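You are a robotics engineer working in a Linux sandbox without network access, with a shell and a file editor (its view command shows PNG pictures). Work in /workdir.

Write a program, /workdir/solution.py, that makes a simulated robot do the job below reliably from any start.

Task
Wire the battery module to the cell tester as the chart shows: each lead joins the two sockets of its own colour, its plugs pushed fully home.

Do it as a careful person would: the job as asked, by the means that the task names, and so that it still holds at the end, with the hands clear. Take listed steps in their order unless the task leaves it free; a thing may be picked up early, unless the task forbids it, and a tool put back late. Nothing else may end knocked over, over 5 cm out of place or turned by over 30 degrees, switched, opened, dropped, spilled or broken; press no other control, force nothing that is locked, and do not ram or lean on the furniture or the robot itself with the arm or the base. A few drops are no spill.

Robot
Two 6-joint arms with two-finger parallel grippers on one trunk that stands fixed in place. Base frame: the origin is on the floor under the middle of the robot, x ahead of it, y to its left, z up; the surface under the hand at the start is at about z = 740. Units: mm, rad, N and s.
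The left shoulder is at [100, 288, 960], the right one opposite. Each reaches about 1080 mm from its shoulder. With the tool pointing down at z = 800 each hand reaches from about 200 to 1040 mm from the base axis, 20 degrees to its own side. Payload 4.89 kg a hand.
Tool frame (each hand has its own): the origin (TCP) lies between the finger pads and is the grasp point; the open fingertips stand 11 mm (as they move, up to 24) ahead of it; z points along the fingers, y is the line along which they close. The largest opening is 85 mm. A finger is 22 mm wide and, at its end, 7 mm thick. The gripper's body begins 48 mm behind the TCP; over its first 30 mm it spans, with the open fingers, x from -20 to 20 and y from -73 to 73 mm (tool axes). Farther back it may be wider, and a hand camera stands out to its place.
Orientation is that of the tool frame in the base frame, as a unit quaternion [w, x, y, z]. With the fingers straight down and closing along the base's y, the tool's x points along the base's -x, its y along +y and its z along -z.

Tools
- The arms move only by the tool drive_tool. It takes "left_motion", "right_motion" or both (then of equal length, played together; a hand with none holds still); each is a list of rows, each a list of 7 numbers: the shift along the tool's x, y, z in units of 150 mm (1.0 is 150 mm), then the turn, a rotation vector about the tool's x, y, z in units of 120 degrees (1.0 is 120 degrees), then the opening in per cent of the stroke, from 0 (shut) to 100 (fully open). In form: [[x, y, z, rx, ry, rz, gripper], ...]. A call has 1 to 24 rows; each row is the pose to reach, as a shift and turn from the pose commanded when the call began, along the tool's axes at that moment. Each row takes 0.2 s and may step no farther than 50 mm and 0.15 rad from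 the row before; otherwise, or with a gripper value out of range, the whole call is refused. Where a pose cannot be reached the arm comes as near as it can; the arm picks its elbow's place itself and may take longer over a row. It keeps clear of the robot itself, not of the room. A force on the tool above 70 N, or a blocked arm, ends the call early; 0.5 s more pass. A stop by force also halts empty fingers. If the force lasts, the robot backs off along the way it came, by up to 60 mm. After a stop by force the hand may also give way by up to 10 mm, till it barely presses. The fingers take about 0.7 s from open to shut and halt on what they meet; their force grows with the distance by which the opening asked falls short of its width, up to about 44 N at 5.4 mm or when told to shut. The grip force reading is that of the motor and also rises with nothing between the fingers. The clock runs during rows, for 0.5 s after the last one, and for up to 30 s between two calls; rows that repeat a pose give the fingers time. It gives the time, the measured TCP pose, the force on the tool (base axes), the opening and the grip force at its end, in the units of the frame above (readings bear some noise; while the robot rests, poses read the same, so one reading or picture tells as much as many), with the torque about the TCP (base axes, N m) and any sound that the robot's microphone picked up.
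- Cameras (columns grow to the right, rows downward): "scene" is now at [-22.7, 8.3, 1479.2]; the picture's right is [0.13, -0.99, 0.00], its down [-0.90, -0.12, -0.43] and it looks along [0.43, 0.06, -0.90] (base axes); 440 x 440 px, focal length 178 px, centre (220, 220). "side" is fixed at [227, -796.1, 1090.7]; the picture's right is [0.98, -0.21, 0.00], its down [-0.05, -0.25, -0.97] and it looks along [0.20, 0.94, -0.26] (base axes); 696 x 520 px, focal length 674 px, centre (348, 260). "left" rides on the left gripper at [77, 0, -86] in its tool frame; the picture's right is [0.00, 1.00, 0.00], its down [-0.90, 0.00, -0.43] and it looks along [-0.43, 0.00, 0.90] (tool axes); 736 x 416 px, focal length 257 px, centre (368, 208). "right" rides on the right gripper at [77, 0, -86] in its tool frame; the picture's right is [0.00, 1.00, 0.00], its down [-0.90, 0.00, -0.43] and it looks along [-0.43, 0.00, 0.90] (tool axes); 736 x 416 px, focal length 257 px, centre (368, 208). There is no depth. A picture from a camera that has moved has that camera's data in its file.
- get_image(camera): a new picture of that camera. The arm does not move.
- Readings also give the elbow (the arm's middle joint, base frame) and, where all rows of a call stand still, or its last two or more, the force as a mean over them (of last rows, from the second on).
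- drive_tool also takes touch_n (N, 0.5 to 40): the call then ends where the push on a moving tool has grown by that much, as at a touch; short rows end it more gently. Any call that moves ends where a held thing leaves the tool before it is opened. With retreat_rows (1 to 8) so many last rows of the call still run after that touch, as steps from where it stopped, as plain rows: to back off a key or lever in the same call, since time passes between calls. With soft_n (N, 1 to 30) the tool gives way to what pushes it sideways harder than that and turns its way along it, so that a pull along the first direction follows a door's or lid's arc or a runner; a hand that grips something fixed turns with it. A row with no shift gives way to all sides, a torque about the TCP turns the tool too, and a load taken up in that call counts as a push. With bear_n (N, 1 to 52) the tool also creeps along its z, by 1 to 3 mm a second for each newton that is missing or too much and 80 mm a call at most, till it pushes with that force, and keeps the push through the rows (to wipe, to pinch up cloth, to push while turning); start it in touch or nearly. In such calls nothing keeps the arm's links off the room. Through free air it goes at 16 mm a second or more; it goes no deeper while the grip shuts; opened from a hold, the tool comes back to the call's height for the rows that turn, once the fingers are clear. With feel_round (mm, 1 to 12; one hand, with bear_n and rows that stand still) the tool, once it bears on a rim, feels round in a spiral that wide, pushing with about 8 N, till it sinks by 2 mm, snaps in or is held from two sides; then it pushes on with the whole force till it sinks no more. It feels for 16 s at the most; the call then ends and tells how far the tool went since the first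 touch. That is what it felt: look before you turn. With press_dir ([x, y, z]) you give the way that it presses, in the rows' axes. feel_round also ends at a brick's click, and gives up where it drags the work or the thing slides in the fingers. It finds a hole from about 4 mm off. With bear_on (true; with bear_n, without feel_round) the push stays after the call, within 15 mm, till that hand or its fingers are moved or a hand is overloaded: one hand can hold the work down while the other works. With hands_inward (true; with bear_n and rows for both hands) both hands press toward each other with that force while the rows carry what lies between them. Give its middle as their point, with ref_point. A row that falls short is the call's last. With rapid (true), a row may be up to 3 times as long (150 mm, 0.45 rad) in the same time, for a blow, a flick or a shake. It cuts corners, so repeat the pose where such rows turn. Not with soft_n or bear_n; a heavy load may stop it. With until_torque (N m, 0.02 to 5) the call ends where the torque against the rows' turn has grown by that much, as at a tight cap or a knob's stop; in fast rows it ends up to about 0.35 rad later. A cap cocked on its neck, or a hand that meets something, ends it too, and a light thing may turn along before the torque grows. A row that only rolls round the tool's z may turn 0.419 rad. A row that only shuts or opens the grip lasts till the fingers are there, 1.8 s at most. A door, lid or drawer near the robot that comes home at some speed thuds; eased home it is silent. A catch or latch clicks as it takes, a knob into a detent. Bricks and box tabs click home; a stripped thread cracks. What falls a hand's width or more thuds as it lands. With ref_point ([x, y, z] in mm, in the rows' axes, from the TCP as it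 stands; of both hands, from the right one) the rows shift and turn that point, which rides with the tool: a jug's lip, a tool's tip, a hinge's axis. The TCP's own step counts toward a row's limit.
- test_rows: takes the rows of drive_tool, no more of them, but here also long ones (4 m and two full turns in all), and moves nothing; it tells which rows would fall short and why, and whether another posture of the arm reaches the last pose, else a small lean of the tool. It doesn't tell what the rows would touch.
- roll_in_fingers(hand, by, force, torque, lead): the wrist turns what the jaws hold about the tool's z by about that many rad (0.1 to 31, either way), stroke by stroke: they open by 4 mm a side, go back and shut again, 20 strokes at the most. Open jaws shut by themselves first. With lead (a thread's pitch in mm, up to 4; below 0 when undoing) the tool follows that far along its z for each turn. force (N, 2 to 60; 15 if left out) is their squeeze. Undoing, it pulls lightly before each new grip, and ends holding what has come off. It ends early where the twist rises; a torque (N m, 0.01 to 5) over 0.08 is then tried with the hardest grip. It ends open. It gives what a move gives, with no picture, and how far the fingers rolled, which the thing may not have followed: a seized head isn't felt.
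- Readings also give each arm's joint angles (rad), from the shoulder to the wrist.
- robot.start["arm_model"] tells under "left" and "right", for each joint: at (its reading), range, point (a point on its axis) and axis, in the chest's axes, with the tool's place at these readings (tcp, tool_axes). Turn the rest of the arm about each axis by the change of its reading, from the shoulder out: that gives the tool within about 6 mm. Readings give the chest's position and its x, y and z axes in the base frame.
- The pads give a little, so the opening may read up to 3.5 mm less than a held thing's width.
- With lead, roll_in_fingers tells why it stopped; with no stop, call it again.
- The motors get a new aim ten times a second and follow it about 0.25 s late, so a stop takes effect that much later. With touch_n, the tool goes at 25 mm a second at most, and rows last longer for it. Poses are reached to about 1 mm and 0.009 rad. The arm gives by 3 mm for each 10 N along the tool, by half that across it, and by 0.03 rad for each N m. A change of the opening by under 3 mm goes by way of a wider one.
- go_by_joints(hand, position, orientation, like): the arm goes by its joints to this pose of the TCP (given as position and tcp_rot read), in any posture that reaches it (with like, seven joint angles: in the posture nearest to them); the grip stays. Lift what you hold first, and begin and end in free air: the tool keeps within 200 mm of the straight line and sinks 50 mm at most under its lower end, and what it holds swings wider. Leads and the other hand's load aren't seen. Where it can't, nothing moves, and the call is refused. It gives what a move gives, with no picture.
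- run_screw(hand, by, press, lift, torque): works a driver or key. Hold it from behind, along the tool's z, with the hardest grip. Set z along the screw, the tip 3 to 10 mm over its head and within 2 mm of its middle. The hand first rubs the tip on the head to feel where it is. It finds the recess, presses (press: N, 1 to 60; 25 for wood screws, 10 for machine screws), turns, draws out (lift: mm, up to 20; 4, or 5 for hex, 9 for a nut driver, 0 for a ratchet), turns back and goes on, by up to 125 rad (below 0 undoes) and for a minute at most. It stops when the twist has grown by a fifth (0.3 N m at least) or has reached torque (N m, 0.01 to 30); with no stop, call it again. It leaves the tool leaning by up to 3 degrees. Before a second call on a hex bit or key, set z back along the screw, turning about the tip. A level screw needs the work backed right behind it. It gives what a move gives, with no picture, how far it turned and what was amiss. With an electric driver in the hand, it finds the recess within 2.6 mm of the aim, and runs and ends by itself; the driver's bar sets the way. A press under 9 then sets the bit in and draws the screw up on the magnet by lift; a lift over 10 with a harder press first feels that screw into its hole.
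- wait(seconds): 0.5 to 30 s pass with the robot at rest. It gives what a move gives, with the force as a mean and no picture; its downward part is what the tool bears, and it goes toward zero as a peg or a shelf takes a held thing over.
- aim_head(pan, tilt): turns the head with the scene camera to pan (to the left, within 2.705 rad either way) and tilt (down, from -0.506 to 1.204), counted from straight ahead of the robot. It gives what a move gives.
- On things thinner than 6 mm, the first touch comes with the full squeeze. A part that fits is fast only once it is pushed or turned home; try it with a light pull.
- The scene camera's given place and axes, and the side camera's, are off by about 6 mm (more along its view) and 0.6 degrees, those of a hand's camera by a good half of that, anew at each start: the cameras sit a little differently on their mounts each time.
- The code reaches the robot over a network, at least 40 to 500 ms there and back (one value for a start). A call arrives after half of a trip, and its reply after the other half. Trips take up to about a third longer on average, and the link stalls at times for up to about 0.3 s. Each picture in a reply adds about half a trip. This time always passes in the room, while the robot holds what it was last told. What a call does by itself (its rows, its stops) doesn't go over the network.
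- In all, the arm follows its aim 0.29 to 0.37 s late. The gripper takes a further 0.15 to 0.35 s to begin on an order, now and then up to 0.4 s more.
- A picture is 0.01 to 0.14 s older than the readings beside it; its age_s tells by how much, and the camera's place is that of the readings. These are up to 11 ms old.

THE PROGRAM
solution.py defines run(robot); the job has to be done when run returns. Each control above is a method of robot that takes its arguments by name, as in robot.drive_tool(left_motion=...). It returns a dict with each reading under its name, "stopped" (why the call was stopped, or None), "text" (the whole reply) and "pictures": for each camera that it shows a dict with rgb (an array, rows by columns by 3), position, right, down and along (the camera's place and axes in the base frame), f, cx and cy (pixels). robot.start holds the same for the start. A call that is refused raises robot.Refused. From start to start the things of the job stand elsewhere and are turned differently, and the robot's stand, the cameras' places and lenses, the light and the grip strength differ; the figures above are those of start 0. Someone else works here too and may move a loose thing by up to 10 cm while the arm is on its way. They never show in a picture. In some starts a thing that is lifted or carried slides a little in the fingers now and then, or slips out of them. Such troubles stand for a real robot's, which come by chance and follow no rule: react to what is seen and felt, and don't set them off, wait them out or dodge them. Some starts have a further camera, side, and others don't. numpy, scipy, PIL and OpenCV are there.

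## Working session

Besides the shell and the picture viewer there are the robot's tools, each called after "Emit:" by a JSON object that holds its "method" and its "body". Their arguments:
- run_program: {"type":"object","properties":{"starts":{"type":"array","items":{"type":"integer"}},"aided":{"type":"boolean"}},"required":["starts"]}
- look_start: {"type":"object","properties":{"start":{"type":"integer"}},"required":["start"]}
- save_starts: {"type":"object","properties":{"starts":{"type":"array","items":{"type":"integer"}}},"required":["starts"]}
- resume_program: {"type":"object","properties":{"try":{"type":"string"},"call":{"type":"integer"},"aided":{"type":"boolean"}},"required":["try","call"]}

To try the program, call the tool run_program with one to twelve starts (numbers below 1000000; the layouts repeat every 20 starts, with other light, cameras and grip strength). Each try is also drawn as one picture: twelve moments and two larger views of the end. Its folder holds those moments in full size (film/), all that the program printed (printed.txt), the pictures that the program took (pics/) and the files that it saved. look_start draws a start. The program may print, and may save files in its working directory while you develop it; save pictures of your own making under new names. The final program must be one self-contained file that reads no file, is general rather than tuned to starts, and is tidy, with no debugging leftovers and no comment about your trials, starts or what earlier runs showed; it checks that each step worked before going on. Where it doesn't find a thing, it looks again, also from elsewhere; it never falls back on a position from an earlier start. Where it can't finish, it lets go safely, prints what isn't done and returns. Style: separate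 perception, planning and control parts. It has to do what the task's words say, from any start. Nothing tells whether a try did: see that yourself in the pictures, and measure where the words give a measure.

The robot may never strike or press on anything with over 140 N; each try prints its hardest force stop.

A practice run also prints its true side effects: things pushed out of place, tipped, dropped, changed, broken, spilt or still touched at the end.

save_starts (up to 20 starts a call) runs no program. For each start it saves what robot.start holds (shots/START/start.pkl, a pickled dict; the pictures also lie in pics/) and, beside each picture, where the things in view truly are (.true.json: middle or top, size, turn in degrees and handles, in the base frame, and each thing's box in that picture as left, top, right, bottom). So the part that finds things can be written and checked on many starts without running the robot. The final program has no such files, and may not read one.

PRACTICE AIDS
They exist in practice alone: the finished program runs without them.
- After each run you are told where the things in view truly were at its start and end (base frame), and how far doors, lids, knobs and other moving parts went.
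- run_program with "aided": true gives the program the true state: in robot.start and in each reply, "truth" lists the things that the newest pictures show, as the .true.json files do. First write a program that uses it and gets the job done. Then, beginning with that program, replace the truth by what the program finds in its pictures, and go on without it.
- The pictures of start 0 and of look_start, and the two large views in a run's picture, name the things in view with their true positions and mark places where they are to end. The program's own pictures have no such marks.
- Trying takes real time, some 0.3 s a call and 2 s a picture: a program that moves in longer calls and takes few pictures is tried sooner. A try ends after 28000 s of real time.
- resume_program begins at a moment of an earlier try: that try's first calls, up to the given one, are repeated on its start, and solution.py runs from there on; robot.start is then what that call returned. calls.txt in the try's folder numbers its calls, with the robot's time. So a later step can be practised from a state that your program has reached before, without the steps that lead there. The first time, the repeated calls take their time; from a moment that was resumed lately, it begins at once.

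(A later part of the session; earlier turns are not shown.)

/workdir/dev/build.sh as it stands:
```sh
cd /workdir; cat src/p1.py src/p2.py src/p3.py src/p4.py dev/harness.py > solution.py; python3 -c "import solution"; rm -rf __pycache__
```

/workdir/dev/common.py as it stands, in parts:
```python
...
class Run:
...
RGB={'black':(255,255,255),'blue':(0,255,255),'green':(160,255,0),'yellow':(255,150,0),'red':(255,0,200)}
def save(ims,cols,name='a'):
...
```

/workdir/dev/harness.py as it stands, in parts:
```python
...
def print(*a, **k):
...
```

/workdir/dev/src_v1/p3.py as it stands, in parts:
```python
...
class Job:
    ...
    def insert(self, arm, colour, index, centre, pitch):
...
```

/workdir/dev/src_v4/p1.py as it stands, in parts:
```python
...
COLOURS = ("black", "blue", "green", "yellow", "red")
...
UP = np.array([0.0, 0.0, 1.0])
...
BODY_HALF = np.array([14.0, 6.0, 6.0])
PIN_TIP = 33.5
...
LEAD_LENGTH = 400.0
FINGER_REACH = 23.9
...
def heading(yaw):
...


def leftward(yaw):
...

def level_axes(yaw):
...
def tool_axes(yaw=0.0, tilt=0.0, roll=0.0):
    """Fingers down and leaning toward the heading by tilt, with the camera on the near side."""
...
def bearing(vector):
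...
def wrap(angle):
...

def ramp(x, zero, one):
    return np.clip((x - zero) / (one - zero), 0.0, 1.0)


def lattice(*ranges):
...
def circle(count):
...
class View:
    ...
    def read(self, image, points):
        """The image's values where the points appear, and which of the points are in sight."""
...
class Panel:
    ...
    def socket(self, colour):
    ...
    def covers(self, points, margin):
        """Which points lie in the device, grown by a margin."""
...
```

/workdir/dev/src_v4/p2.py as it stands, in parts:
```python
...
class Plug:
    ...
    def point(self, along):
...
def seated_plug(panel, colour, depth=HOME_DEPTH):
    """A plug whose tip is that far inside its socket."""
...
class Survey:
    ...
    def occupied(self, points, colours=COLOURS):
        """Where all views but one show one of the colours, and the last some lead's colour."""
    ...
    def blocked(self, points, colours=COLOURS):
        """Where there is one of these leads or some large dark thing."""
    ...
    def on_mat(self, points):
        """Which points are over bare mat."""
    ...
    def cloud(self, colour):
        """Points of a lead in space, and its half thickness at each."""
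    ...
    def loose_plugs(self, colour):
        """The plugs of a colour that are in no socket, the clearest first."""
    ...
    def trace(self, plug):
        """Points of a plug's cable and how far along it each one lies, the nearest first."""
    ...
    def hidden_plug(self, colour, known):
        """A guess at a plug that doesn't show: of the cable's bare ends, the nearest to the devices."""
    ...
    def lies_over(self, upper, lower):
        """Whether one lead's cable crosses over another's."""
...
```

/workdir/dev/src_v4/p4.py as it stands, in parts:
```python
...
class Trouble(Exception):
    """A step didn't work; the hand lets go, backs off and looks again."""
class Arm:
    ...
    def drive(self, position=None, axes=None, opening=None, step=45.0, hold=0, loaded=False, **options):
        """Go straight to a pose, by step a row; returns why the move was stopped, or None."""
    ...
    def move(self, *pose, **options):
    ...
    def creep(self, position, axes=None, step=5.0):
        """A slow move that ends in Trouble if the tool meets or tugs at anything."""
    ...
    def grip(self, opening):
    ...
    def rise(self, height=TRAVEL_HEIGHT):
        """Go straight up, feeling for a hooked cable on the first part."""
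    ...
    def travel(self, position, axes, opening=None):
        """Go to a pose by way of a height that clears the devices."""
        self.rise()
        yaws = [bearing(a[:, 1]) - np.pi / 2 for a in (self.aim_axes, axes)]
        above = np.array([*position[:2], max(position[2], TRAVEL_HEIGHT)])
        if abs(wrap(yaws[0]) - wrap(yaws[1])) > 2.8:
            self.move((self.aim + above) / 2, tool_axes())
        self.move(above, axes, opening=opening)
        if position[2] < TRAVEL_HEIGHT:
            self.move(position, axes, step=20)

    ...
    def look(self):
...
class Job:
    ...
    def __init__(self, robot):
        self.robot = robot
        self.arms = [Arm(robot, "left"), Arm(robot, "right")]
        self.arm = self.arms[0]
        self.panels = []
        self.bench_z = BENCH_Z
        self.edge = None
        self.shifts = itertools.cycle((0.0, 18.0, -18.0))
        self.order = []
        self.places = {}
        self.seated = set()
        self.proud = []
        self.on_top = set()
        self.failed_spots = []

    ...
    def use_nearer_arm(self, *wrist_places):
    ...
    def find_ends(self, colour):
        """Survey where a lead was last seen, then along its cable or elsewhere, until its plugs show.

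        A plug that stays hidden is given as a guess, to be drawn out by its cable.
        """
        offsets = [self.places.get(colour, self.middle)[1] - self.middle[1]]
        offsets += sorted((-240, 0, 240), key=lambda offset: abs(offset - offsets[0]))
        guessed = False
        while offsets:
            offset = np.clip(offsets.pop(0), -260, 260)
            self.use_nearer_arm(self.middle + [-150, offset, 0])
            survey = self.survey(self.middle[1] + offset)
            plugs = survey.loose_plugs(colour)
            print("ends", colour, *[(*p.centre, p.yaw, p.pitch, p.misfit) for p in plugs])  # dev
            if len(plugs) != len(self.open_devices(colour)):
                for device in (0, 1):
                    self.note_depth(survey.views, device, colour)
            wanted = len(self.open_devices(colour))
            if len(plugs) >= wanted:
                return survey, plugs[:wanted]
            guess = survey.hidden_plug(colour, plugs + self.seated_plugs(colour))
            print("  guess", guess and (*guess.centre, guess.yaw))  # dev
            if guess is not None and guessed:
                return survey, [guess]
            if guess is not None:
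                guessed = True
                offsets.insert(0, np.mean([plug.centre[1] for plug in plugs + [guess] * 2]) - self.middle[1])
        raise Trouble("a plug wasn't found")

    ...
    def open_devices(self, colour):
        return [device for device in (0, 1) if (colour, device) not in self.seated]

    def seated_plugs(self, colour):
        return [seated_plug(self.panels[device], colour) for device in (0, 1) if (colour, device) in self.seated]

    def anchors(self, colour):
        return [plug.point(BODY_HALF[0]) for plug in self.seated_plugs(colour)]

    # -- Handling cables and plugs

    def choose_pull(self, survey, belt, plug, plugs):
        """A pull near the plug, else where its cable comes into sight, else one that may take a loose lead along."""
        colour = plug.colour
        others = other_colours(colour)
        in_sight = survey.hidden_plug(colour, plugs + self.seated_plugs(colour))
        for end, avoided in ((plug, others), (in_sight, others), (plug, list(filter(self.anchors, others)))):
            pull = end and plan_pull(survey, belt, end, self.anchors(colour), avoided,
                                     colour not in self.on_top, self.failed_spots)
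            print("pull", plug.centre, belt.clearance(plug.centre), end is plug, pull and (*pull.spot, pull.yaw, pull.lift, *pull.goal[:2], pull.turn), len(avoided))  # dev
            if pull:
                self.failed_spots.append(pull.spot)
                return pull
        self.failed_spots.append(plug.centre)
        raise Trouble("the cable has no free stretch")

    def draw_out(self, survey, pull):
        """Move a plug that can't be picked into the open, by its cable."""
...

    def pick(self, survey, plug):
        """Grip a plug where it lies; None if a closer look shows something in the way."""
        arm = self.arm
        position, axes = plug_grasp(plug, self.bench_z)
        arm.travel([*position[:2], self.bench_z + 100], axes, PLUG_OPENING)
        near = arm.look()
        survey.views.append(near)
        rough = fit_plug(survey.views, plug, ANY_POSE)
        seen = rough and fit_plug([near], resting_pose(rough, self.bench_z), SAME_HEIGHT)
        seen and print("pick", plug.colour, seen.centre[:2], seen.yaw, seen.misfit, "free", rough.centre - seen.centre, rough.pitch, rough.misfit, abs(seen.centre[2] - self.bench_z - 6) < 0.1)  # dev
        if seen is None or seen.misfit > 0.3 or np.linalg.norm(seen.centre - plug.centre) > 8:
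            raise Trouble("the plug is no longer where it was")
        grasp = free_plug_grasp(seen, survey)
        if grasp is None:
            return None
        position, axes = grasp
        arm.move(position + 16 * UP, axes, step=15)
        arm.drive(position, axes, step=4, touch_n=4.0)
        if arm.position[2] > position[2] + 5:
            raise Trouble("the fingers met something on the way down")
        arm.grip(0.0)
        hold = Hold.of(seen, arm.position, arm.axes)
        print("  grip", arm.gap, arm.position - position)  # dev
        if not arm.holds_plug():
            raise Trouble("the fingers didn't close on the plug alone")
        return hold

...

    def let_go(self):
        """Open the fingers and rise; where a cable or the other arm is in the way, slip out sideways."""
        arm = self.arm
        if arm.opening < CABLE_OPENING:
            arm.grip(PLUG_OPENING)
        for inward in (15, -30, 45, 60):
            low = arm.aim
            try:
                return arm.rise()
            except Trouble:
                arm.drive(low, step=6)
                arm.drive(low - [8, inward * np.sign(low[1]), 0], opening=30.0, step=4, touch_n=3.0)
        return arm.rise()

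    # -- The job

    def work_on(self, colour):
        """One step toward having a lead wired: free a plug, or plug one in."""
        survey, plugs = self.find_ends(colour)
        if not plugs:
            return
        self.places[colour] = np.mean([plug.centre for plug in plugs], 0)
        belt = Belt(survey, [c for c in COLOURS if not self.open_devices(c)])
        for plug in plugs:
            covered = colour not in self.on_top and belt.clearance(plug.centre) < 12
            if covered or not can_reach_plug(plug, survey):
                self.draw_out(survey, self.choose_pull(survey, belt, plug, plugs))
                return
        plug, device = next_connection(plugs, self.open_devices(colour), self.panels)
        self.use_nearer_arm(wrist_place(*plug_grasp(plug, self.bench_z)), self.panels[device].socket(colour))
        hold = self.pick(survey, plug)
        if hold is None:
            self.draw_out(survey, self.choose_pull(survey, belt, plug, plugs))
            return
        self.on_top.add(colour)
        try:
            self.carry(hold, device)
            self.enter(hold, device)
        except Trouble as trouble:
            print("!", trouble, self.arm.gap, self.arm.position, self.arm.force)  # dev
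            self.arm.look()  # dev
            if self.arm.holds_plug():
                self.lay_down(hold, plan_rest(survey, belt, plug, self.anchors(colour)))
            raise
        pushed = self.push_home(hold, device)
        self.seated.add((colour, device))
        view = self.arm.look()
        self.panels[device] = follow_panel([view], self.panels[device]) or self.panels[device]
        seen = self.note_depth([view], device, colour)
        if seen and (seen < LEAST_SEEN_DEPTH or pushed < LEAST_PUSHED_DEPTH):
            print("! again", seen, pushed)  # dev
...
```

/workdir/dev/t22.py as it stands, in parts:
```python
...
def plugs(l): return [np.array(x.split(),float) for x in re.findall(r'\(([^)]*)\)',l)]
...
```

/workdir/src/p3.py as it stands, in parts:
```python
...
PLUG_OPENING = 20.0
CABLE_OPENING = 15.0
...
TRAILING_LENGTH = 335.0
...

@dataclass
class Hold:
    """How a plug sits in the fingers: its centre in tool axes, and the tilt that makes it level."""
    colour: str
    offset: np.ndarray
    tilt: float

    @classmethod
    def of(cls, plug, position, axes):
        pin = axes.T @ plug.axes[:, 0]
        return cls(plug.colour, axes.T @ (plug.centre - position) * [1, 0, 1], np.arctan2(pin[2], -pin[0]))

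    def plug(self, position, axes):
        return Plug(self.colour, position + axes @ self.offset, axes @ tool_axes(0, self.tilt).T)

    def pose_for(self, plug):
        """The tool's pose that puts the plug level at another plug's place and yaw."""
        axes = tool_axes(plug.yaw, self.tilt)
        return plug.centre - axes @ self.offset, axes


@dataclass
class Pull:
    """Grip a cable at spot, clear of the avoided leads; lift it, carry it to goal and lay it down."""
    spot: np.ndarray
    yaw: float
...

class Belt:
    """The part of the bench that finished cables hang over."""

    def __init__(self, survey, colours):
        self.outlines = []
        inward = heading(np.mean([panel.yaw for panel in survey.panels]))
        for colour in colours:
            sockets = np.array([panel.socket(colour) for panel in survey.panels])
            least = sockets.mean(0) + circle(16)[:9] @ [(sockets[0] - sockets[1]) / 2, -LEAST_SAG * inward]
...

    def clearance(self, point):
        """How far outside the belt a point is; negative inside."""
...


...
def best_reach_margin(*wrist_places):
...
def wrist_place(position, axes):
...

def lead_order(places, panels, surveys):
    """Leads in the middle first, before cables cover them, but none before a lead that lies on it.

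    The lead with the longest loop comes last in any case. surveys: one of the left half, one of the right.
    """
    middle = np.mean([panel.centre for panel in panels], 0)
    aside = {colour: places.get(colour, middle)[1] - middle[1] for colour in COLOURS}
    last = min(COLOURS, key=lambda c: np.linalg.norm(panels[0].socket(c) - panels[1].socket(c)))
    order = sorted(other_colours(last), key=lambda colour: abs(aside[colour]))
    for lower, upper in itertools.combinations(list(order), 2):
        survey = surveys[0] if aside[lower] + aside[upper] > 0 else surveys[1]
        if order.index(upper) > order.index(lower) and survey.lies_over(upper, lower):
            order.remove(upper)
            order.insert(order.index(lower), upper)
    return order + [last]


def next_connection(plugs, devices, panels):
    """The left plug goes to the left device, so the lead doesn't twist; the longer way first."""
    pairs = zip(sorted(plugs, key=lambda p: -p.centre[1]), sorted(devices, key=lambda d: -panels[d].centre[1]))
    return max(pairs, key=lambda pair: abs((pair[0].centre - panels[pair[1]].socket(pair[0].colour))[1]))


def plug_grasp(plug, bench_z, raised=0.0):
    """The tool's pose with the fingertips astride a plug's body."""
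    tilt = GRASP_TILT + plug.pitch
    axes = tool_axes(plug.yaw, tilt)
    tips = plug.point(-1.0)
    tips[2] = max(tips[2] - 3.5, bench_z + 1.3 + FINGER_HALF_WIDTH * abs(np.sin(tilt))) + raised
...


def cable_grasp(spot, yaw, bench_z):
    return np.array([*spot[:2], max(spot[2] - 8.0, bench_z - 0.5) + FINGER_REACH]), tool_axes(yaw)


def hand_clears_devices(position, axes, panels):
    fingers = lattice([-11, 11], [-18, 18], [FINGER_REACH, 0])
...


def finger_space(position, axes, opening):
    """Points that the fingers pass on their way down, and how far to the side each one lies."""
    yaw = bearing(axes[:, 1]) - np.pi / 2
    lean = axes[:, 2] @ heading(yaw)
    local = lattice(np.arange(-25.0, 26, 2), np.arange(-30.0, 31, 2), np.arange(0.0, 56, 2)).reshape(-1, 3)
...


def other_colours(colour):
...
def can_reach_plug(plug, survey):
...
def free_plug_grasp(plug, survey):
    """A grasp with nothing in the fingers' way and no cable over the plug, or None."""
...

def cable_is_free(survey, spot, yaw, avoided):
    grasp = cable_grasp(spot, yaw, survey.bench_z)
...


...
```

```bash
cd /workdir; python3 - <<'E'
p=open('src/p2.py').read()
p=p.replace('''@dataclass
class Plug:''','''@dataclass(eq=False)
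class Plug:''')
open('src/p2.py','w').write(p)

p=open('src/p3.py').read()
def sub(a,b,new):
    global p
    i=p.index(a); j=p.index(b,i) if b else len(p)
    p=p[:i]+new+p[j:]
sub('@dataclass\nclass Pull:','class Belt:','''@dataclass
class Spot:
    """A place to grip a lead: the way that it runs toward a plug, and how far behind that plug it is."""
    place: np.ndarray
    yaw: float
    distance: float
    opening: float
    avoided: list


@dataclass
class Pull:
    """Grip a lead at a spot, lift it, carry it to goal while turning it, and lay it down."""
    spot: Spot
    lift: float
    goal: np.ndarray
    turn: float
    cost: float

    @property
    def grip_yaw(self):
        return wrap(2 * (self.spot.yaw + self.turn / 2)) / 2 - self.turn / 2


''')
sub('def lead_order','def plug_grasp','''def lead_order(places, panels, surveys):
    """Leads in the middle first, before cables cover them, and the one that will hang out farthest last.

    But no lead comes before one that lies on it. surveys: one of the left half, one of the right.
    """
    middle = np.mean([panel.centre for panel in panels], 0)
    aside = {colour: places.get(colour, middle)[1] - middle[1] for colour in COLOURS}
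    slackest = min(COLOURS, key=lambda c: np.linalg.norm(panels[0].socket(c) - panels[1].socket(c)))
    order = sorted(COLOURS, key=lambda colour: (colour == slackest, abs(aside[colour])))
    stacked = [(upper, lower) for lower, upper in itertools.permutations(order, 2)
               if surveys[0 if aside[upper] + aside[lower] > 0 else 1].lies_over(upper, lower)]
    for upper, lower in stacked * 3:
        if order.index(upper) < order.index(lower):
            continue
        if order.index(upper) < order.index(slackest):
            order.insert(order.index(lower), order.pop(order.index(upper)))
        else:
            order.append(order.pop(order.index(lower)))
    return order


def connections(plugs, devices, panels):
    """The left plug goes to the left device, so the lead doesn't twist; the longer way first."""
    pairs = zip(sorted(plugs, key=lambda p: -p.centre[1]), sorted(devices, key=lambda d: -panels[d].centre[1]))
    return sorted(pairs, key=lambda pair: -abs((pair[0].centre - panels[pair[1]].socket(pair[0].colour))[1]))


''')
sub('def cable_grasp','def hand_clears','''def spot_grasp(spot, yaw, bench_z):
    return np.array([*spot.place[:2], max(spot.place[2] - 8.0, bench_z - 0.5) + FINGER_REACH]), tool_axes(yaw)


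''')
sub('def cable_is_free',None,'''def spot_is_free(survey, spot, yaw):
    grasp = spot_grasp(spot, yaw, survey.bench_z)
    points, _ = finger_space(*grasp, spot.opening)
    points = points[points[:, 2] > survey.bench_z + 1]
    return hand_clears_devices(*grasp, survey.panels) and survey.blocked(points, spot.avoided).sum() < 4


def grip_spots(survey, plug, avoided):
    """Spots on a plug's front half, on its pin, and on the straight stretches of its cable."""
    if plug.misfit < 0.3:
        yield Spot(plug.point(12.0), plug.yaw, 0.0, PLUG_OPENING, avoided)
        yield Spot(plug.point(28.0), plug.yaw, 0.0, CABLE_OPENING, avoided)
    points, along = survey.trace(plug)
    tried = np.zeros(len(points), bool)
    for k in np.flatnonzero((along > 42) & (along < 280)):
        distances = np.linalg.norm(points - points[k], axis=1)
        stretch = distances < 14
        if tried[k] or stretch.sum() < 7 or np.ptp(along[stretch]) < 18:
            continue
        tried |= distances < 6
        slope, place = np.polyfit(along[stretch] - along[k], points[stretch], 1)
        scatter = (points[stretch] - place) @ leftward(bearing(slope))
        if scatter.std() < 2.2 and np.hypot(*slope[:2]) > 0.6:
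            yield Spot(place, bearing(-slope), along[k], CABLE_OPENING, avoided)


def pulled_pose(plug, spot, goal, turn):
    """Where a pull leaves a plug: a short end of cable moves with the fingers, a long one trails."""
    carried = level_axes(turn) @ (plug.centre - spot.place)
    trailing = bearing(carried + plug.centre - goal)
    swing = wrap(trailing - bearing(carried)) * ramp(np.linalg.norm(carried), 40.0, 150.0)
    return goal + level_axes(swing) @ carried, bearing(carried) + swing if spot.distance else plug.yaw + turn


class LeadPlanner:
    """Plans the moves that bring one lead's loose plugs into the open.

    seated: the lead's plugs that are in their sockets. on_top: whether it lies over the finished cables.
    """

    def __init__(self, survey, belt, plugs, seated, on_top):
        self.survey, self.belt, self.plugs, self.seated, self.on_top = survey, belt, plugs, seated, on_top
        self.colour = plugs[0].colour

    def within_reach(self, point, length):
        return all(np.linalg.norm((point - plug.point(BODY_HALF[0]))[:2]) < length for plug in self.seated)

    def trailed_clearance(self, centre):
        """How near to the belt a lying plug is dragged when the lead's other plug goes to a socket."""
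        aways = [(centre - panel.socket(self.colour)) * (1 - UP) for panel in self.survey.panels]
        return min((self.belt.clearance(centre - away * (1 - TRAILING_LENGTH / np.linalg.norm(away)))
                    for away in aways if np.linalg.norm(away) > TRAILING_LENGTH and not self.seated), default=np.inf)

    def is_covered(self, plug):
        return not self.on_top and self.belt.clearance(plug.centre) < 12

    def next_step(self, devices):
        """A plug and the device that it goes to, or None for the device if it has to be drawn out first."""
        pairs = connections(self.plugs, devices, self.survey.panels)
        if any(plug.centre[0] < self.survey.edge for plug in self.plugs):
            for plug, device in pairs:
                if can_reach_plug(plug, self.survey):
                    return plug, device
        for plug in sorted(self.plugs, key=lambda plug: plug.misfit < 1):
            if self.is_covered(plug) or not can_reach_plug(plug, self.survey):
                return plug, None
        for plug, _ in pairs[1:]:
            if self.trailed_clearance(plug.centre) < 20:
                return plug, None
        return pairs[0]

    def place_cost(self, centre, yaw):
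        """How bad a place is for a plug: under the belt, on other things, near the edge or hard to reach."""
        survey = self.survey
        patch = lattice(np.arange(-30.0, 40, 4), np.arange(-24.0, 25, 4), [0.0]).reshape(-1, 3) @ level_axes(yaw).T
        patch += [*centre[:2], survey.bench_z + 3]
        inside = max(16 - self.belt.clearance(centre + PIN_TIP * heading(yaw)), 30 - self.belt.clearance(centre),
                     36 - self.trailed_clearance(centre), 0)
        crowded = (survey.blocked(patch, other_colours(self.colour))
                   | ~(survey.on_mat(patch) | survey.occupied(patch, [self.colour])))
        inland = centre[0] - survey.edge
        cramped = 15 - best_reach_margin(centre - 50 * heading(yaw))
        near_device = any(panel.covers(centre, 70.0) for panel in survey.panels)
        return (1.5 * inside + 250 * crowded.mean() + 0.5 * max(100 - inland, 0) + 4 * max(55 - inland, 0)
                + 1.5 * max(cramped, 0) + 40 * near_device)

    def partner_cost(self, partner, spot, goal, centre):
        """How bad a pull is for the lead's other plug: pushed toward the edge, or next to the pulled one."""
        moved = partner.centre + (goal - spot.place) * ramp(spot.distance, 50.0, 250.0)
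        overhang = min(partner.centre[0], self.survey.edge + 50) - moved[0]
        return 4 * max(overhang, 0) + 2 * max(50 - np.linalg.norm((moved - centre)[:2]), 0)

    def best_pull_from(self, spot, plug, partners):
        survey, belt = self.survey, self.belt
        turn = float(np.clip(np.clip(spot.yaw, -1.0, 1.0) - spot.yaw, -1.6, 1.6)) if spot.distance < 80 else 0.0
        lift = 14.0 if belt.clearance(spot.place) > 14 else survey.bench_z + 72 - spot.place[2]
        lengths = np.arange(30.0 if plug.misfit < 1 else 75.0, 200.0, 15.0)
        pulls = []
        for way, length in itertools.product(np.radians(np.arange(-165, 181, 15)), lengths):
            goal = spot.place - length * heading(way)
            if (not self.within_reach(goal, LEAD_LENGTH - max(spot.distance, 20) - 25)
                    or goal[0] < max(235, survey.edge - 40) or belt.clearance(goal) < 0
                    or any(panel.covers(goal, 60.0) for panel in survey.panels)
                    or best_reach_margin(spot.place, goal) < 0):
                continue
            centre, yaw = pulled_pose(plug, spot, goal, turn)
            cost = self.place_cost(centre, yaw) + sum(self.partner_cost(p, spot, goal, centre) for p in partners)
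            cost += 3 * max(25 - belt.clearance(goal), 0) + 0.3 * max(survey.edge + 20 - goal[0], 0)
            pulls.append(Pull(spot, lift, goal, turn, cost + 8 * abs(wrap(way - spot.yaw)) + 0.05 * length))
        return min(pulls, key=lambda pull: pull.cost, default=None)

    def best_pull(self, plug, partners, avoided, failed):
        """The best pull from the first few free spots: untried ones outside the belt and near the plug."""
        def rank(spot):
            tried = any(np.linalg.norm(spot.place - place) < 15 for place in failed)
            return tried, 0 if self.on_top else -min(self.belt.clearance(spot.place), 22.0)

        spots = (spot for spot in sorted(grip_spots(self.survey, plug, avoided), key=rank)
                 if (self.on_top or failed or self.belt.clearance(spot.place) > 0)
                 and spot_is_free(self.survey, spot, wrap(2 * spot.yaw) / 2))
        pulls = filter(None, (self.best_pull_from(spot, plug, partners) for spot in spots))
        best, least = None, np.inf
        for handicap, pull in zip(range(0, 120, 20), pulls):
            if pull.cost + handicap < least:
                best, least = pull, pull.cost + handicap
            if least < handicap + 20:
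                break
        return best

    def plan_pull(self, plug, fixed, failed):
        """A pull near the plug, else where its cable comes into sight, else one that may take a loose lead along.

        fixed: the colours of the leads in sockets. With each failed place a poorer outcome is accepted.
        """
        others = other_colours(self.colour)
        partners = [other for other in self.plugs if other is not plug]
        in_sight = self.survey.hidden_plug(self.colour, self.plugs + self.seated)
        limit = max(self.place_cost(plug.centre, plug.yaw), 60) + 40 * (1 + len(failed))
        for end, avoided in ((plug, others), (in_sight, others), (plug, [c for c in others if c in fixed])):
            pull = end and self.best_pull(end, partners, avoided, failed)
            print("pull", plug.centre, self.belt.clearance(plug.centre), self.trailed_clearance(plug.centre), end is plug, pull and (*pull.spot.place, pull.spot.distance, pull.grip_yaw, pull.lift, *pull.goal[:2], pull.turn, pull.cost), limit, len(avoided))  # dev
            if pull and pull.cost < limit:
                return pull
        return None

    def plan_rest(self, plug):
        """A free place on the mat near a plug, to lay it down again."""
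        yaw = float(np.clip(plug.yaw, -1.0, 1.0))
        places = plug.centre + lattice(np.arange(-150.0, 31, 15), np.arange(-90.0, 91, 15), [0.0]).reshape(-1, 3)
        places = [p for p in places if p[0] > 260 and self.within_reach(p, LEAD_LENGTH - 70)
                  and best_reach_margin(p - 50 * heading(yaw)) > 30] + [plug.centre]
        place = min(places, key=lambda p: self.place_cost(p, yaw) + 0.05 * np.linalg.norm(p - plug.centre))
        return Plug(plug.colour, np.array([*place[:2], self.survey.bench_z + BODY_HALF[2]]), level_axes(yaw))
''')
open('src/p3.py','w').write(p)

p=open('src/p4.py').read()
p=p.replace("self.on_top = set()","self.topmost = None")
p=p.replace("                return survey, [guess]\n","                return survey, (plugs + [guess])[-wanted:]\n")
sub('    def anchors(self','    # -- Handling','')
sub('    def choose_pull','    def pick(','''    def draw_out(self, planner, plug):
        """Move a plug that can't be picked into the open; after a failure it is pulled higher and harder."""
        failures = len(self.failed_spots)
        pull = planner.plan_pull(plug, {colour for colour, _ in self.seated}, self.failed_spots)
        self.failed_spots.append(pull.spot.place if pull else plug.centre)
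        if pull is None:
            raise Trouble("there is no free place to grip the lead")
        self.use_nearer_arm(pull.spot.place, pull.goal)
        self.grip_spot(planner.survey, pull.spot, pull.grip_yaw)
        arm = self.arm
        arm.creep(arm.aim + max(pull.lift, 14 * (1 + failures % 3)) * UP)
        arm.move([*pull.goal[:2], arm.aim[2]], tool_axes(pull.grip_yaw + pull.turn), step=5,
                 touch_n=4.0 + min(failures, 3))
        arm.drive([*pull.goal[:2], self.bench_z + FINGER_REACH + 3], step=6, touch_n=3.0)
        arm.grip(pull.spot.opening)
        arm.rise()
        self.failed_spots.clear()

    def grip_spot(self, survey, spot, yaw):
        arm = self.arm
        position, axes = spot_grasp(spot, yaw, self.bench_z)
        arm.travel([*position[:2], self.bench_z + 100], axes, spot.opening)
        survey.views.append(arm.look())
        if not spot_is_free(survey, spot, yaw):
            raise Trouble("something lies beside the lead")
        arm.move(position + 14 * UP, axes, step=12)
        if arm.drive(position, axes, step=2, touch_n=3.0, loaded=True):
            arm.move(arm.aim + 0.5 * UP, loaded=True)
        arm.grip(0.0)
        print("  cable", arm.gap, arm.position - position)  # dev
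        if not 0.9 < arm.gap < spot.opening - 6.5:
            raise Trouble("the fingers missed the lead")

''')
sub('    def let_go','    # -- The job','''    def let_go(self):
        """Open the fingers and rise; give way to a cable that holds them, and edge past the other arm."""
        arm = self.arm
        if arm.opening < CABLE_OPENING:
            arm.grip(PLUG_OPENING)
        for inward in (15, -30, 45, 60):
            low = arm.aim
            try:
                return arm.rise()
            except Trouble:
                tug = arm.force
                arm.drive(low, step=6)
            if np.hypot(*tug[:2]) > 2:
                lean = Rotation.from_rotvec(-0.35 * leftward(bearing(tug))).as_matrix()
                arm.drive(low + 30 * heading(bearing(tug)), lean @ tool_axes(hand_yaw(arm.axes)), step=4, touch_n=5.0)
            else:
                arm.drive(low - [8, inward * np.sign(low[1]), 0], opening=30.0, step=4, touch_n=3.0)
        return arm.rise()

''')
sub('        belt = Belt(survey','        try:\n            self.carry','''        belt = Belt(survey, [c for c in COLOURS if not self.open_devices(c)])
        planner = LeadPlanner(survey, belt, plugs, self.seated_plugs(colour), colour == self.topmost)
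        plug, device = planner.next_step(self.open_devices(colour))
        hold = None
        if device is not None:
            self.use_nearer_arm(wrist_place(*plug_grasp(plug, self.bench_z)), self.panels[device].socket(colour))
            hold = self.pick(survey, plug)
        if hold is None:
            self.draw_out(planner, plug)
            return
        self.topmost = colour
''')
p=p.replace("plan_rest(survey, belt, plug, self.anchors(colour))","planner.plan_rest(plug)")
p=p.replace('''        yaws = [bearing(a[:, 1]) - np.pi / 2 for a in (self.aim_axes, axes)]
''','').replace("abs(wrap(yaws[0]) - wrap(yaws[1])) > 2.8","abs(hand_yaw(self.aim_axes) - hand_yaw(axes)) > 2.8")
open('src/p4.py','w').write(p)
p=open('src/p3.py').read()
p=p.replace("    yaw = bearing(axes[:, 1]) - np.pi / 2\n","    yaw = hand_yaw(axes)\n")
open('src/p3.py','w').write(p)
p=open('src/p1.py').read()
p=p.replace('''def ramp(x''','''def hand_yaw(axes):
    return wrap(bearing(axes[:, 1]) - np.pi / 2)


def ramp(x''')
open('src/p1.py','w').write(p)
E
cat dev/t16.py; cat dev/harness.py; cat dev/build.sh; cat dev/inject.py
```

```text
# offline: re-plan recorded pulls
exec(open('/workdir/dev/common.py').read())
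ims=[]
for a in sys.argv[1:]:
    r,i,c=a.split(':'); R=Run(r); S=R.survey(int(i)); done=[]; cnt={}
    for l in R.log.splitlines():
        k=int(re.match(r'\[(\d+)',l)[1]); m=re.search(r'ends (\w+)',l)
        if k>int(i): break
        if m: cur=m[1]
        if ' enter ' in l: cnt[cur]=cnt.get(cur,0)+1
    done=[k for k,v in cnt.items() if v>=2]; B=Belt(S,done); ps=S.loose_plugs(c)[:2]
    if len(ps)<2:
        g=S.hidden_plug(c,ps); ps=ps+[g] if g else ps
    im=np.zeros((440,560,3),np.uint8); m=np.mean([p.centre for p in S.panels],0); y0=S.views[2].position[1]
    P=lambda p:(int(280-(p[1]-y0)),int(30-(p[0]-m[0])))
    for k in COLOURS:
        for p,rad in zip(*S.cloud(k)): cv2.circle(im,P(p),int(rad>3.6),RGB[k],-1)
    if B.outline is not None: cv2.polylines(im,[np.array([P(p) for p in B.outline[:,0]])],True,(80,80,160))
    for pl in ps:
        cv2.arrowedLine(im,P(pl.point(-14)),P(pl.point(33)),(255,0,0),1)
        if B.clearance(pl.centre)<12 or not can_reach_plug(pl,S):
            t=time.time(); pull=None
            for e,av in ((pl,other_colours(c)),(S.hidden_plug(c,ps),other_colours(c)),(pl,done)):
                if e and not pull: pull=plan_pull(S,B,e,[],av,True,[]); pl=e
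            print(a,pl.centre.round(),round(pl.misfit,2),pull and (pull.spot.round(),pull.goal.round(),round(pull.turn,2),len(pull.avoided)),round(time.time()-t,1))
            if pull:
                cv2.arrowedLine(im,P(pull.spot),P(pull.goal),(255,255,0),2); cv2.circle(im,P(pulled_pose(pl,pull.spot,pull.goal,pull.turn)[0]),6,(255,0,0),2)
            break
    cv2.line(im,P([S.edge,900]),P([S.edge,-900]),(90,90,90)); cv2.putText(im,a,(5,14),0,.5,(255,0,255),1); ims.append(im)
save(ims,3)


# ---- dev harness
import pickle as _pk, builtins as _b, traceback as _tb, time as _tm, zlib as _z
_out = None
_rec = []
def _f(x):
    if isinstance(x, (float, np.floating)): return f"{x:.2f}".replace("0.", ".") if abs(x) < 1 else f"{x:.1f}" if abs(x) < 100 else f"{x:.0f}"
    if isinstance(x, (tuple, list, np.ndarray)): return "(" + " ".join(_f(y) for y in x) + ")"
    return str(x)
def print(*a, **k):
    if a and a[0] != "calibration": a = [_f(x) for x in a]
    if _out: _b.print(f"[{len(_rec)}]", *a, file=_out, flush=True)
    else: _b.print(f"[{len(_rec)}]", *a)
class _Rec:
    def __init__(s, r): s._r = r; s.start = r.start; s.Refused = r.Refused
    def __getattr__(s, n):
        def f(**k):
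            o = getattr(s._r, n)(**k); _rec.append((n, k, o)); return o
        return f
_run = run
def run(robot):
    global _out
    _out = open("out.txt", "w"); np.set_printoptions(suppress=True, linewidth=200, legacy="1.25")
    t = _tm.time()
    try: _run(_Rec(robot))
    except Exception: print(_tb.format_exc()); _b.print("CRASH")
    print("real", round(_tm.time() - t), "cpu", round(_tm.process_time()))
    _pk.dump((robot.start, _rec), open("rec.pkl", "wb"))
cd /workdir; cat src/p1.py src/p2.py src/p3.py src/p4.py dev/harness.py > solution.py; python3 -c "import solution"; rm -rf __pycache__

# ---- fault injection: let the plug go on the way
_carry = Job.carry; _n = [0]
def _carry2(self, hold, device):
    _n[0] += 1
    rng = np.random.default_rng(int(abs(self.middle[1]) * 1000) // 5000 + _n[0])
    if _n[0] in (3, 7, 11):
        arm = self.arm; share = rng.choice([0.0, 0.5, 0.8, 1.0, 1.0])
        position, axes = self.socket_pose(hold, device, -22)
        arm.creep([*arm.aim[:2], position[2] + CARRY_HEIGHT], step=8)
        turn = Rotation.from_matrix(axes @ arm.aim_axes.T).as_rotvec()
        if share: arm.creep(arm.aim + share * (position + CARRY_HEIGHT * UP - arm.aim), Rotation.from_rotvec(share * turn).as_matrix() @ arm.aim_axes, step=10)
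        arm.grip(18.0); arm.grip(0.0)
        print("! INJECTED drop", hold.colour, device, share, arm.gap)
        raise Trouble("injected")
    return _carry(self, hold, device)
Job.carry = _carry2
```

```bash
cd /workdir; cat > dev/t16.py <<'E'
# offline: re-plan recorded steps   run:call:colour[:seated device]
exec(open('/workdir/dev/common.py').read())
_p=print
def print(*a): _p(*[np.round(x,1) if isinstance(x,(float,np.ndarray)) or (isinstance(x,tuple) and not isinstance(x[0],str)) else x for x in a])
ims=[]
for a in sys.argv[1:]:
    r,i,c,*dev=a.split(':'); R=Run(r); S=R.survey(int(i)); done=[]; cnt={}
    for l in R.log.splitlines():
        k=int(re.match(r'\[(\d+)',l)[1]); m=re.search(r'ends (\w+)',l)
        if k>int(i): break
        if m: cur=m[1]
        if ' enter ' in l: cnt[cur]=cnt.get(cur,0)+1
    done=[k for k,v in cnt.items() if v>=2]; B=Belt(S,done); seated=[seated_plug(S.panels[int(d)],c) for d in dev]; n=2-len(seated); ps=S.loose_plugs(c)[:n]
    if len(ps)<n:
        g=S.hidden_plug(c,ps+seated); ps=ps+[g] if g else ps
    im=np.zeros((400,500,3),np.uint8); m=np.mean([p.centre for p in S.panels],0); y0=S.views[2].position[1]
    P=lambda p:(int(250-(p[1]-y0)),int(30-(p[0]-m[0])))
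    for k in COLOURS:
        for p,rad in zip(*S.cloud(k)): cv2.circle(im,P(p),int(rad>3.6),RGB[k],-1)
    for o in B.outlines: cv2.polylines(im,[np.array([P(p) for p in o[:,0]])],True,(60,60,130))
    for pl in ps: cv2.arrowedLine(im,P(pl.point(-14)),P(pl.point(33)),(255,0,0),1)
    L=LeadPlanner(S,B,ps,seated,bool(seated)); pl,d=L.next_step([d for d in (0,1) if str(d) not in dev]); t=time.time(); print(a,'device',d)
    if d is None or free_plug_grasp(pl,S) is None:
        pull=L.plan_pull(pl,set(cnt),[])
        if pull:
            cv2.arrowedLine(im,P(pull.spot.place),P(pull.goal),(255,255,0),2); cv2.circle(im,P(pulled_pose(pl,pull.spot,pull.goal,pull.turn)[0]),6,(255,0,0),2)
        print('   t',time.time()-t)
    cv2.line(im,P([S.edge,900]),P([S.edge,-900]),(90,90,90)); cv2.putText(im,a,(5,14),0,.5,(255,0,255),1); ims.append(im)
save(ims,3)
E
python3 dev/t16.py 013_start1019:397:blue 013_start1019:435:blue:1 013_start1019:648:blue:1 013_start1015:239:blue 013_start1015:326:blue 013_start1015:425:blue 013_start1015:463:blue:1 013_start1015:774:blue:1 013_start1007:460:red 013_start1007:603:red 013_start1007:637:red 013_start1013:529:red
```

```text
013_start1019:397:blue device None
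pull [453.4 121.9 744.5] 17.2 0.5 True [412.9 131.  743.5  42.3  -0.3  14.  307.9 131.    0.   10.9] 100 4
   t 0.4
013_start1019:435:blue:1 device 0
  clutter 0.0 92 393
  clutter 3.5 92 374
pull [447.5 101.  744.6] 4.7 inf True None 100 4
pull [447.5 101.  744.6] 4.7 inf False None 100 4
pull [447.5 101.  744.6] 4.7 inf True None 100 3
   t 0.8
013_start1019:648:blue:1 device 0
  clutter 0.0 129 451
  clutter 3.5 129 437
pull [423.2  79.8 744.2] 2.8 inf True None 100 4
pull [423.2  79.8 744.2] 2.8 inf False None 100 4
pull [423.2  79.8 744.2] 2.8 inf True None 100 4
   t 1.1
013_start1015:239:blue device None
pull [464.4 104.6 743.6] -67.3 inf True None 233.4 4
pull [464.4 104.6 743.6] -67.3 inf False None 233.4 4
pull [464.4 104.6 743.6] -67.3 inf True [351.8  82.1 741.2 115.7   0.3  14.  235.1 -34.6   0.   23.4] 233.4 2
   t 0.8
013_start1015:326:blue device None
pull [422.1 123.1 744.8] -40.6 inf True [358.7 146.1 742.   68.2  -0.3  14.  271.8 169.4   0.   12. ] 176.4 4
   t 0.4
013_start1015:425:blue device None
pull [401.4 248.7 744.3] 62.4 6.6 True [408.5 239.  744.2   0.   -0.9  14.  341.  122.1   0.   28.9] 100 4
   t 0.6
013_start1015:463:blue:1 device 0
  clutter 0.0 0 332
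  clutter 3.5 0 313
pull [415.5 210.8 744.6] 23.8 inf True [418.4 222.5 744.5   0.    1.3  14.  365.4 169.4  -0.3   8. ] 100 4
   t 0.3
013_start1015:774:blue:1 device 0
  clutter 0.0 0 348
  clutter 3.5 0 338
pull [410.  201.7 744.3] 21.5 inf True [413.7 213.2 744.    0.    1.3  14.  371.3 170.7  -0.3   6.8] 100 4
   t 0.3
013_start1007:460:red device None
pull [461.3  23.4 745.7] -17.8 inf True None 149.2 4
pull [461.3  23.4 745.7] -17.8 inf False None 149.2 4
pull [461.3  23.4 745.7] -17.8 inf True None 149.2 4
   t 0.4
013_start1007:603:red device None
pull [529.5  38.8 744.2] -67.2 inf True [401.7  37.6 786.7 192.   -0.8  14.  401.7 232.6   0.   71. ] 243.9 4
   t 0.9
013_start1007:637:red device None
pull [341.6  97.9 796.8] 106.6 99.5 True None 115.5 4
pull [341.6  97.9 796.8] 106.6 99.5 False None 115.5 4
pull [341.6  97.9 796.8] 106.6 99.5 True None 115.5 4
   t 0.1
013_start1013:529:red device None
pull [537.5 145.8 752.7] -19.4 inf True [493.9 151.2 749.8  44.7  -0.2  14.  406.9 127.9   0.    7.9] 179.7 4
   t 0.3
```

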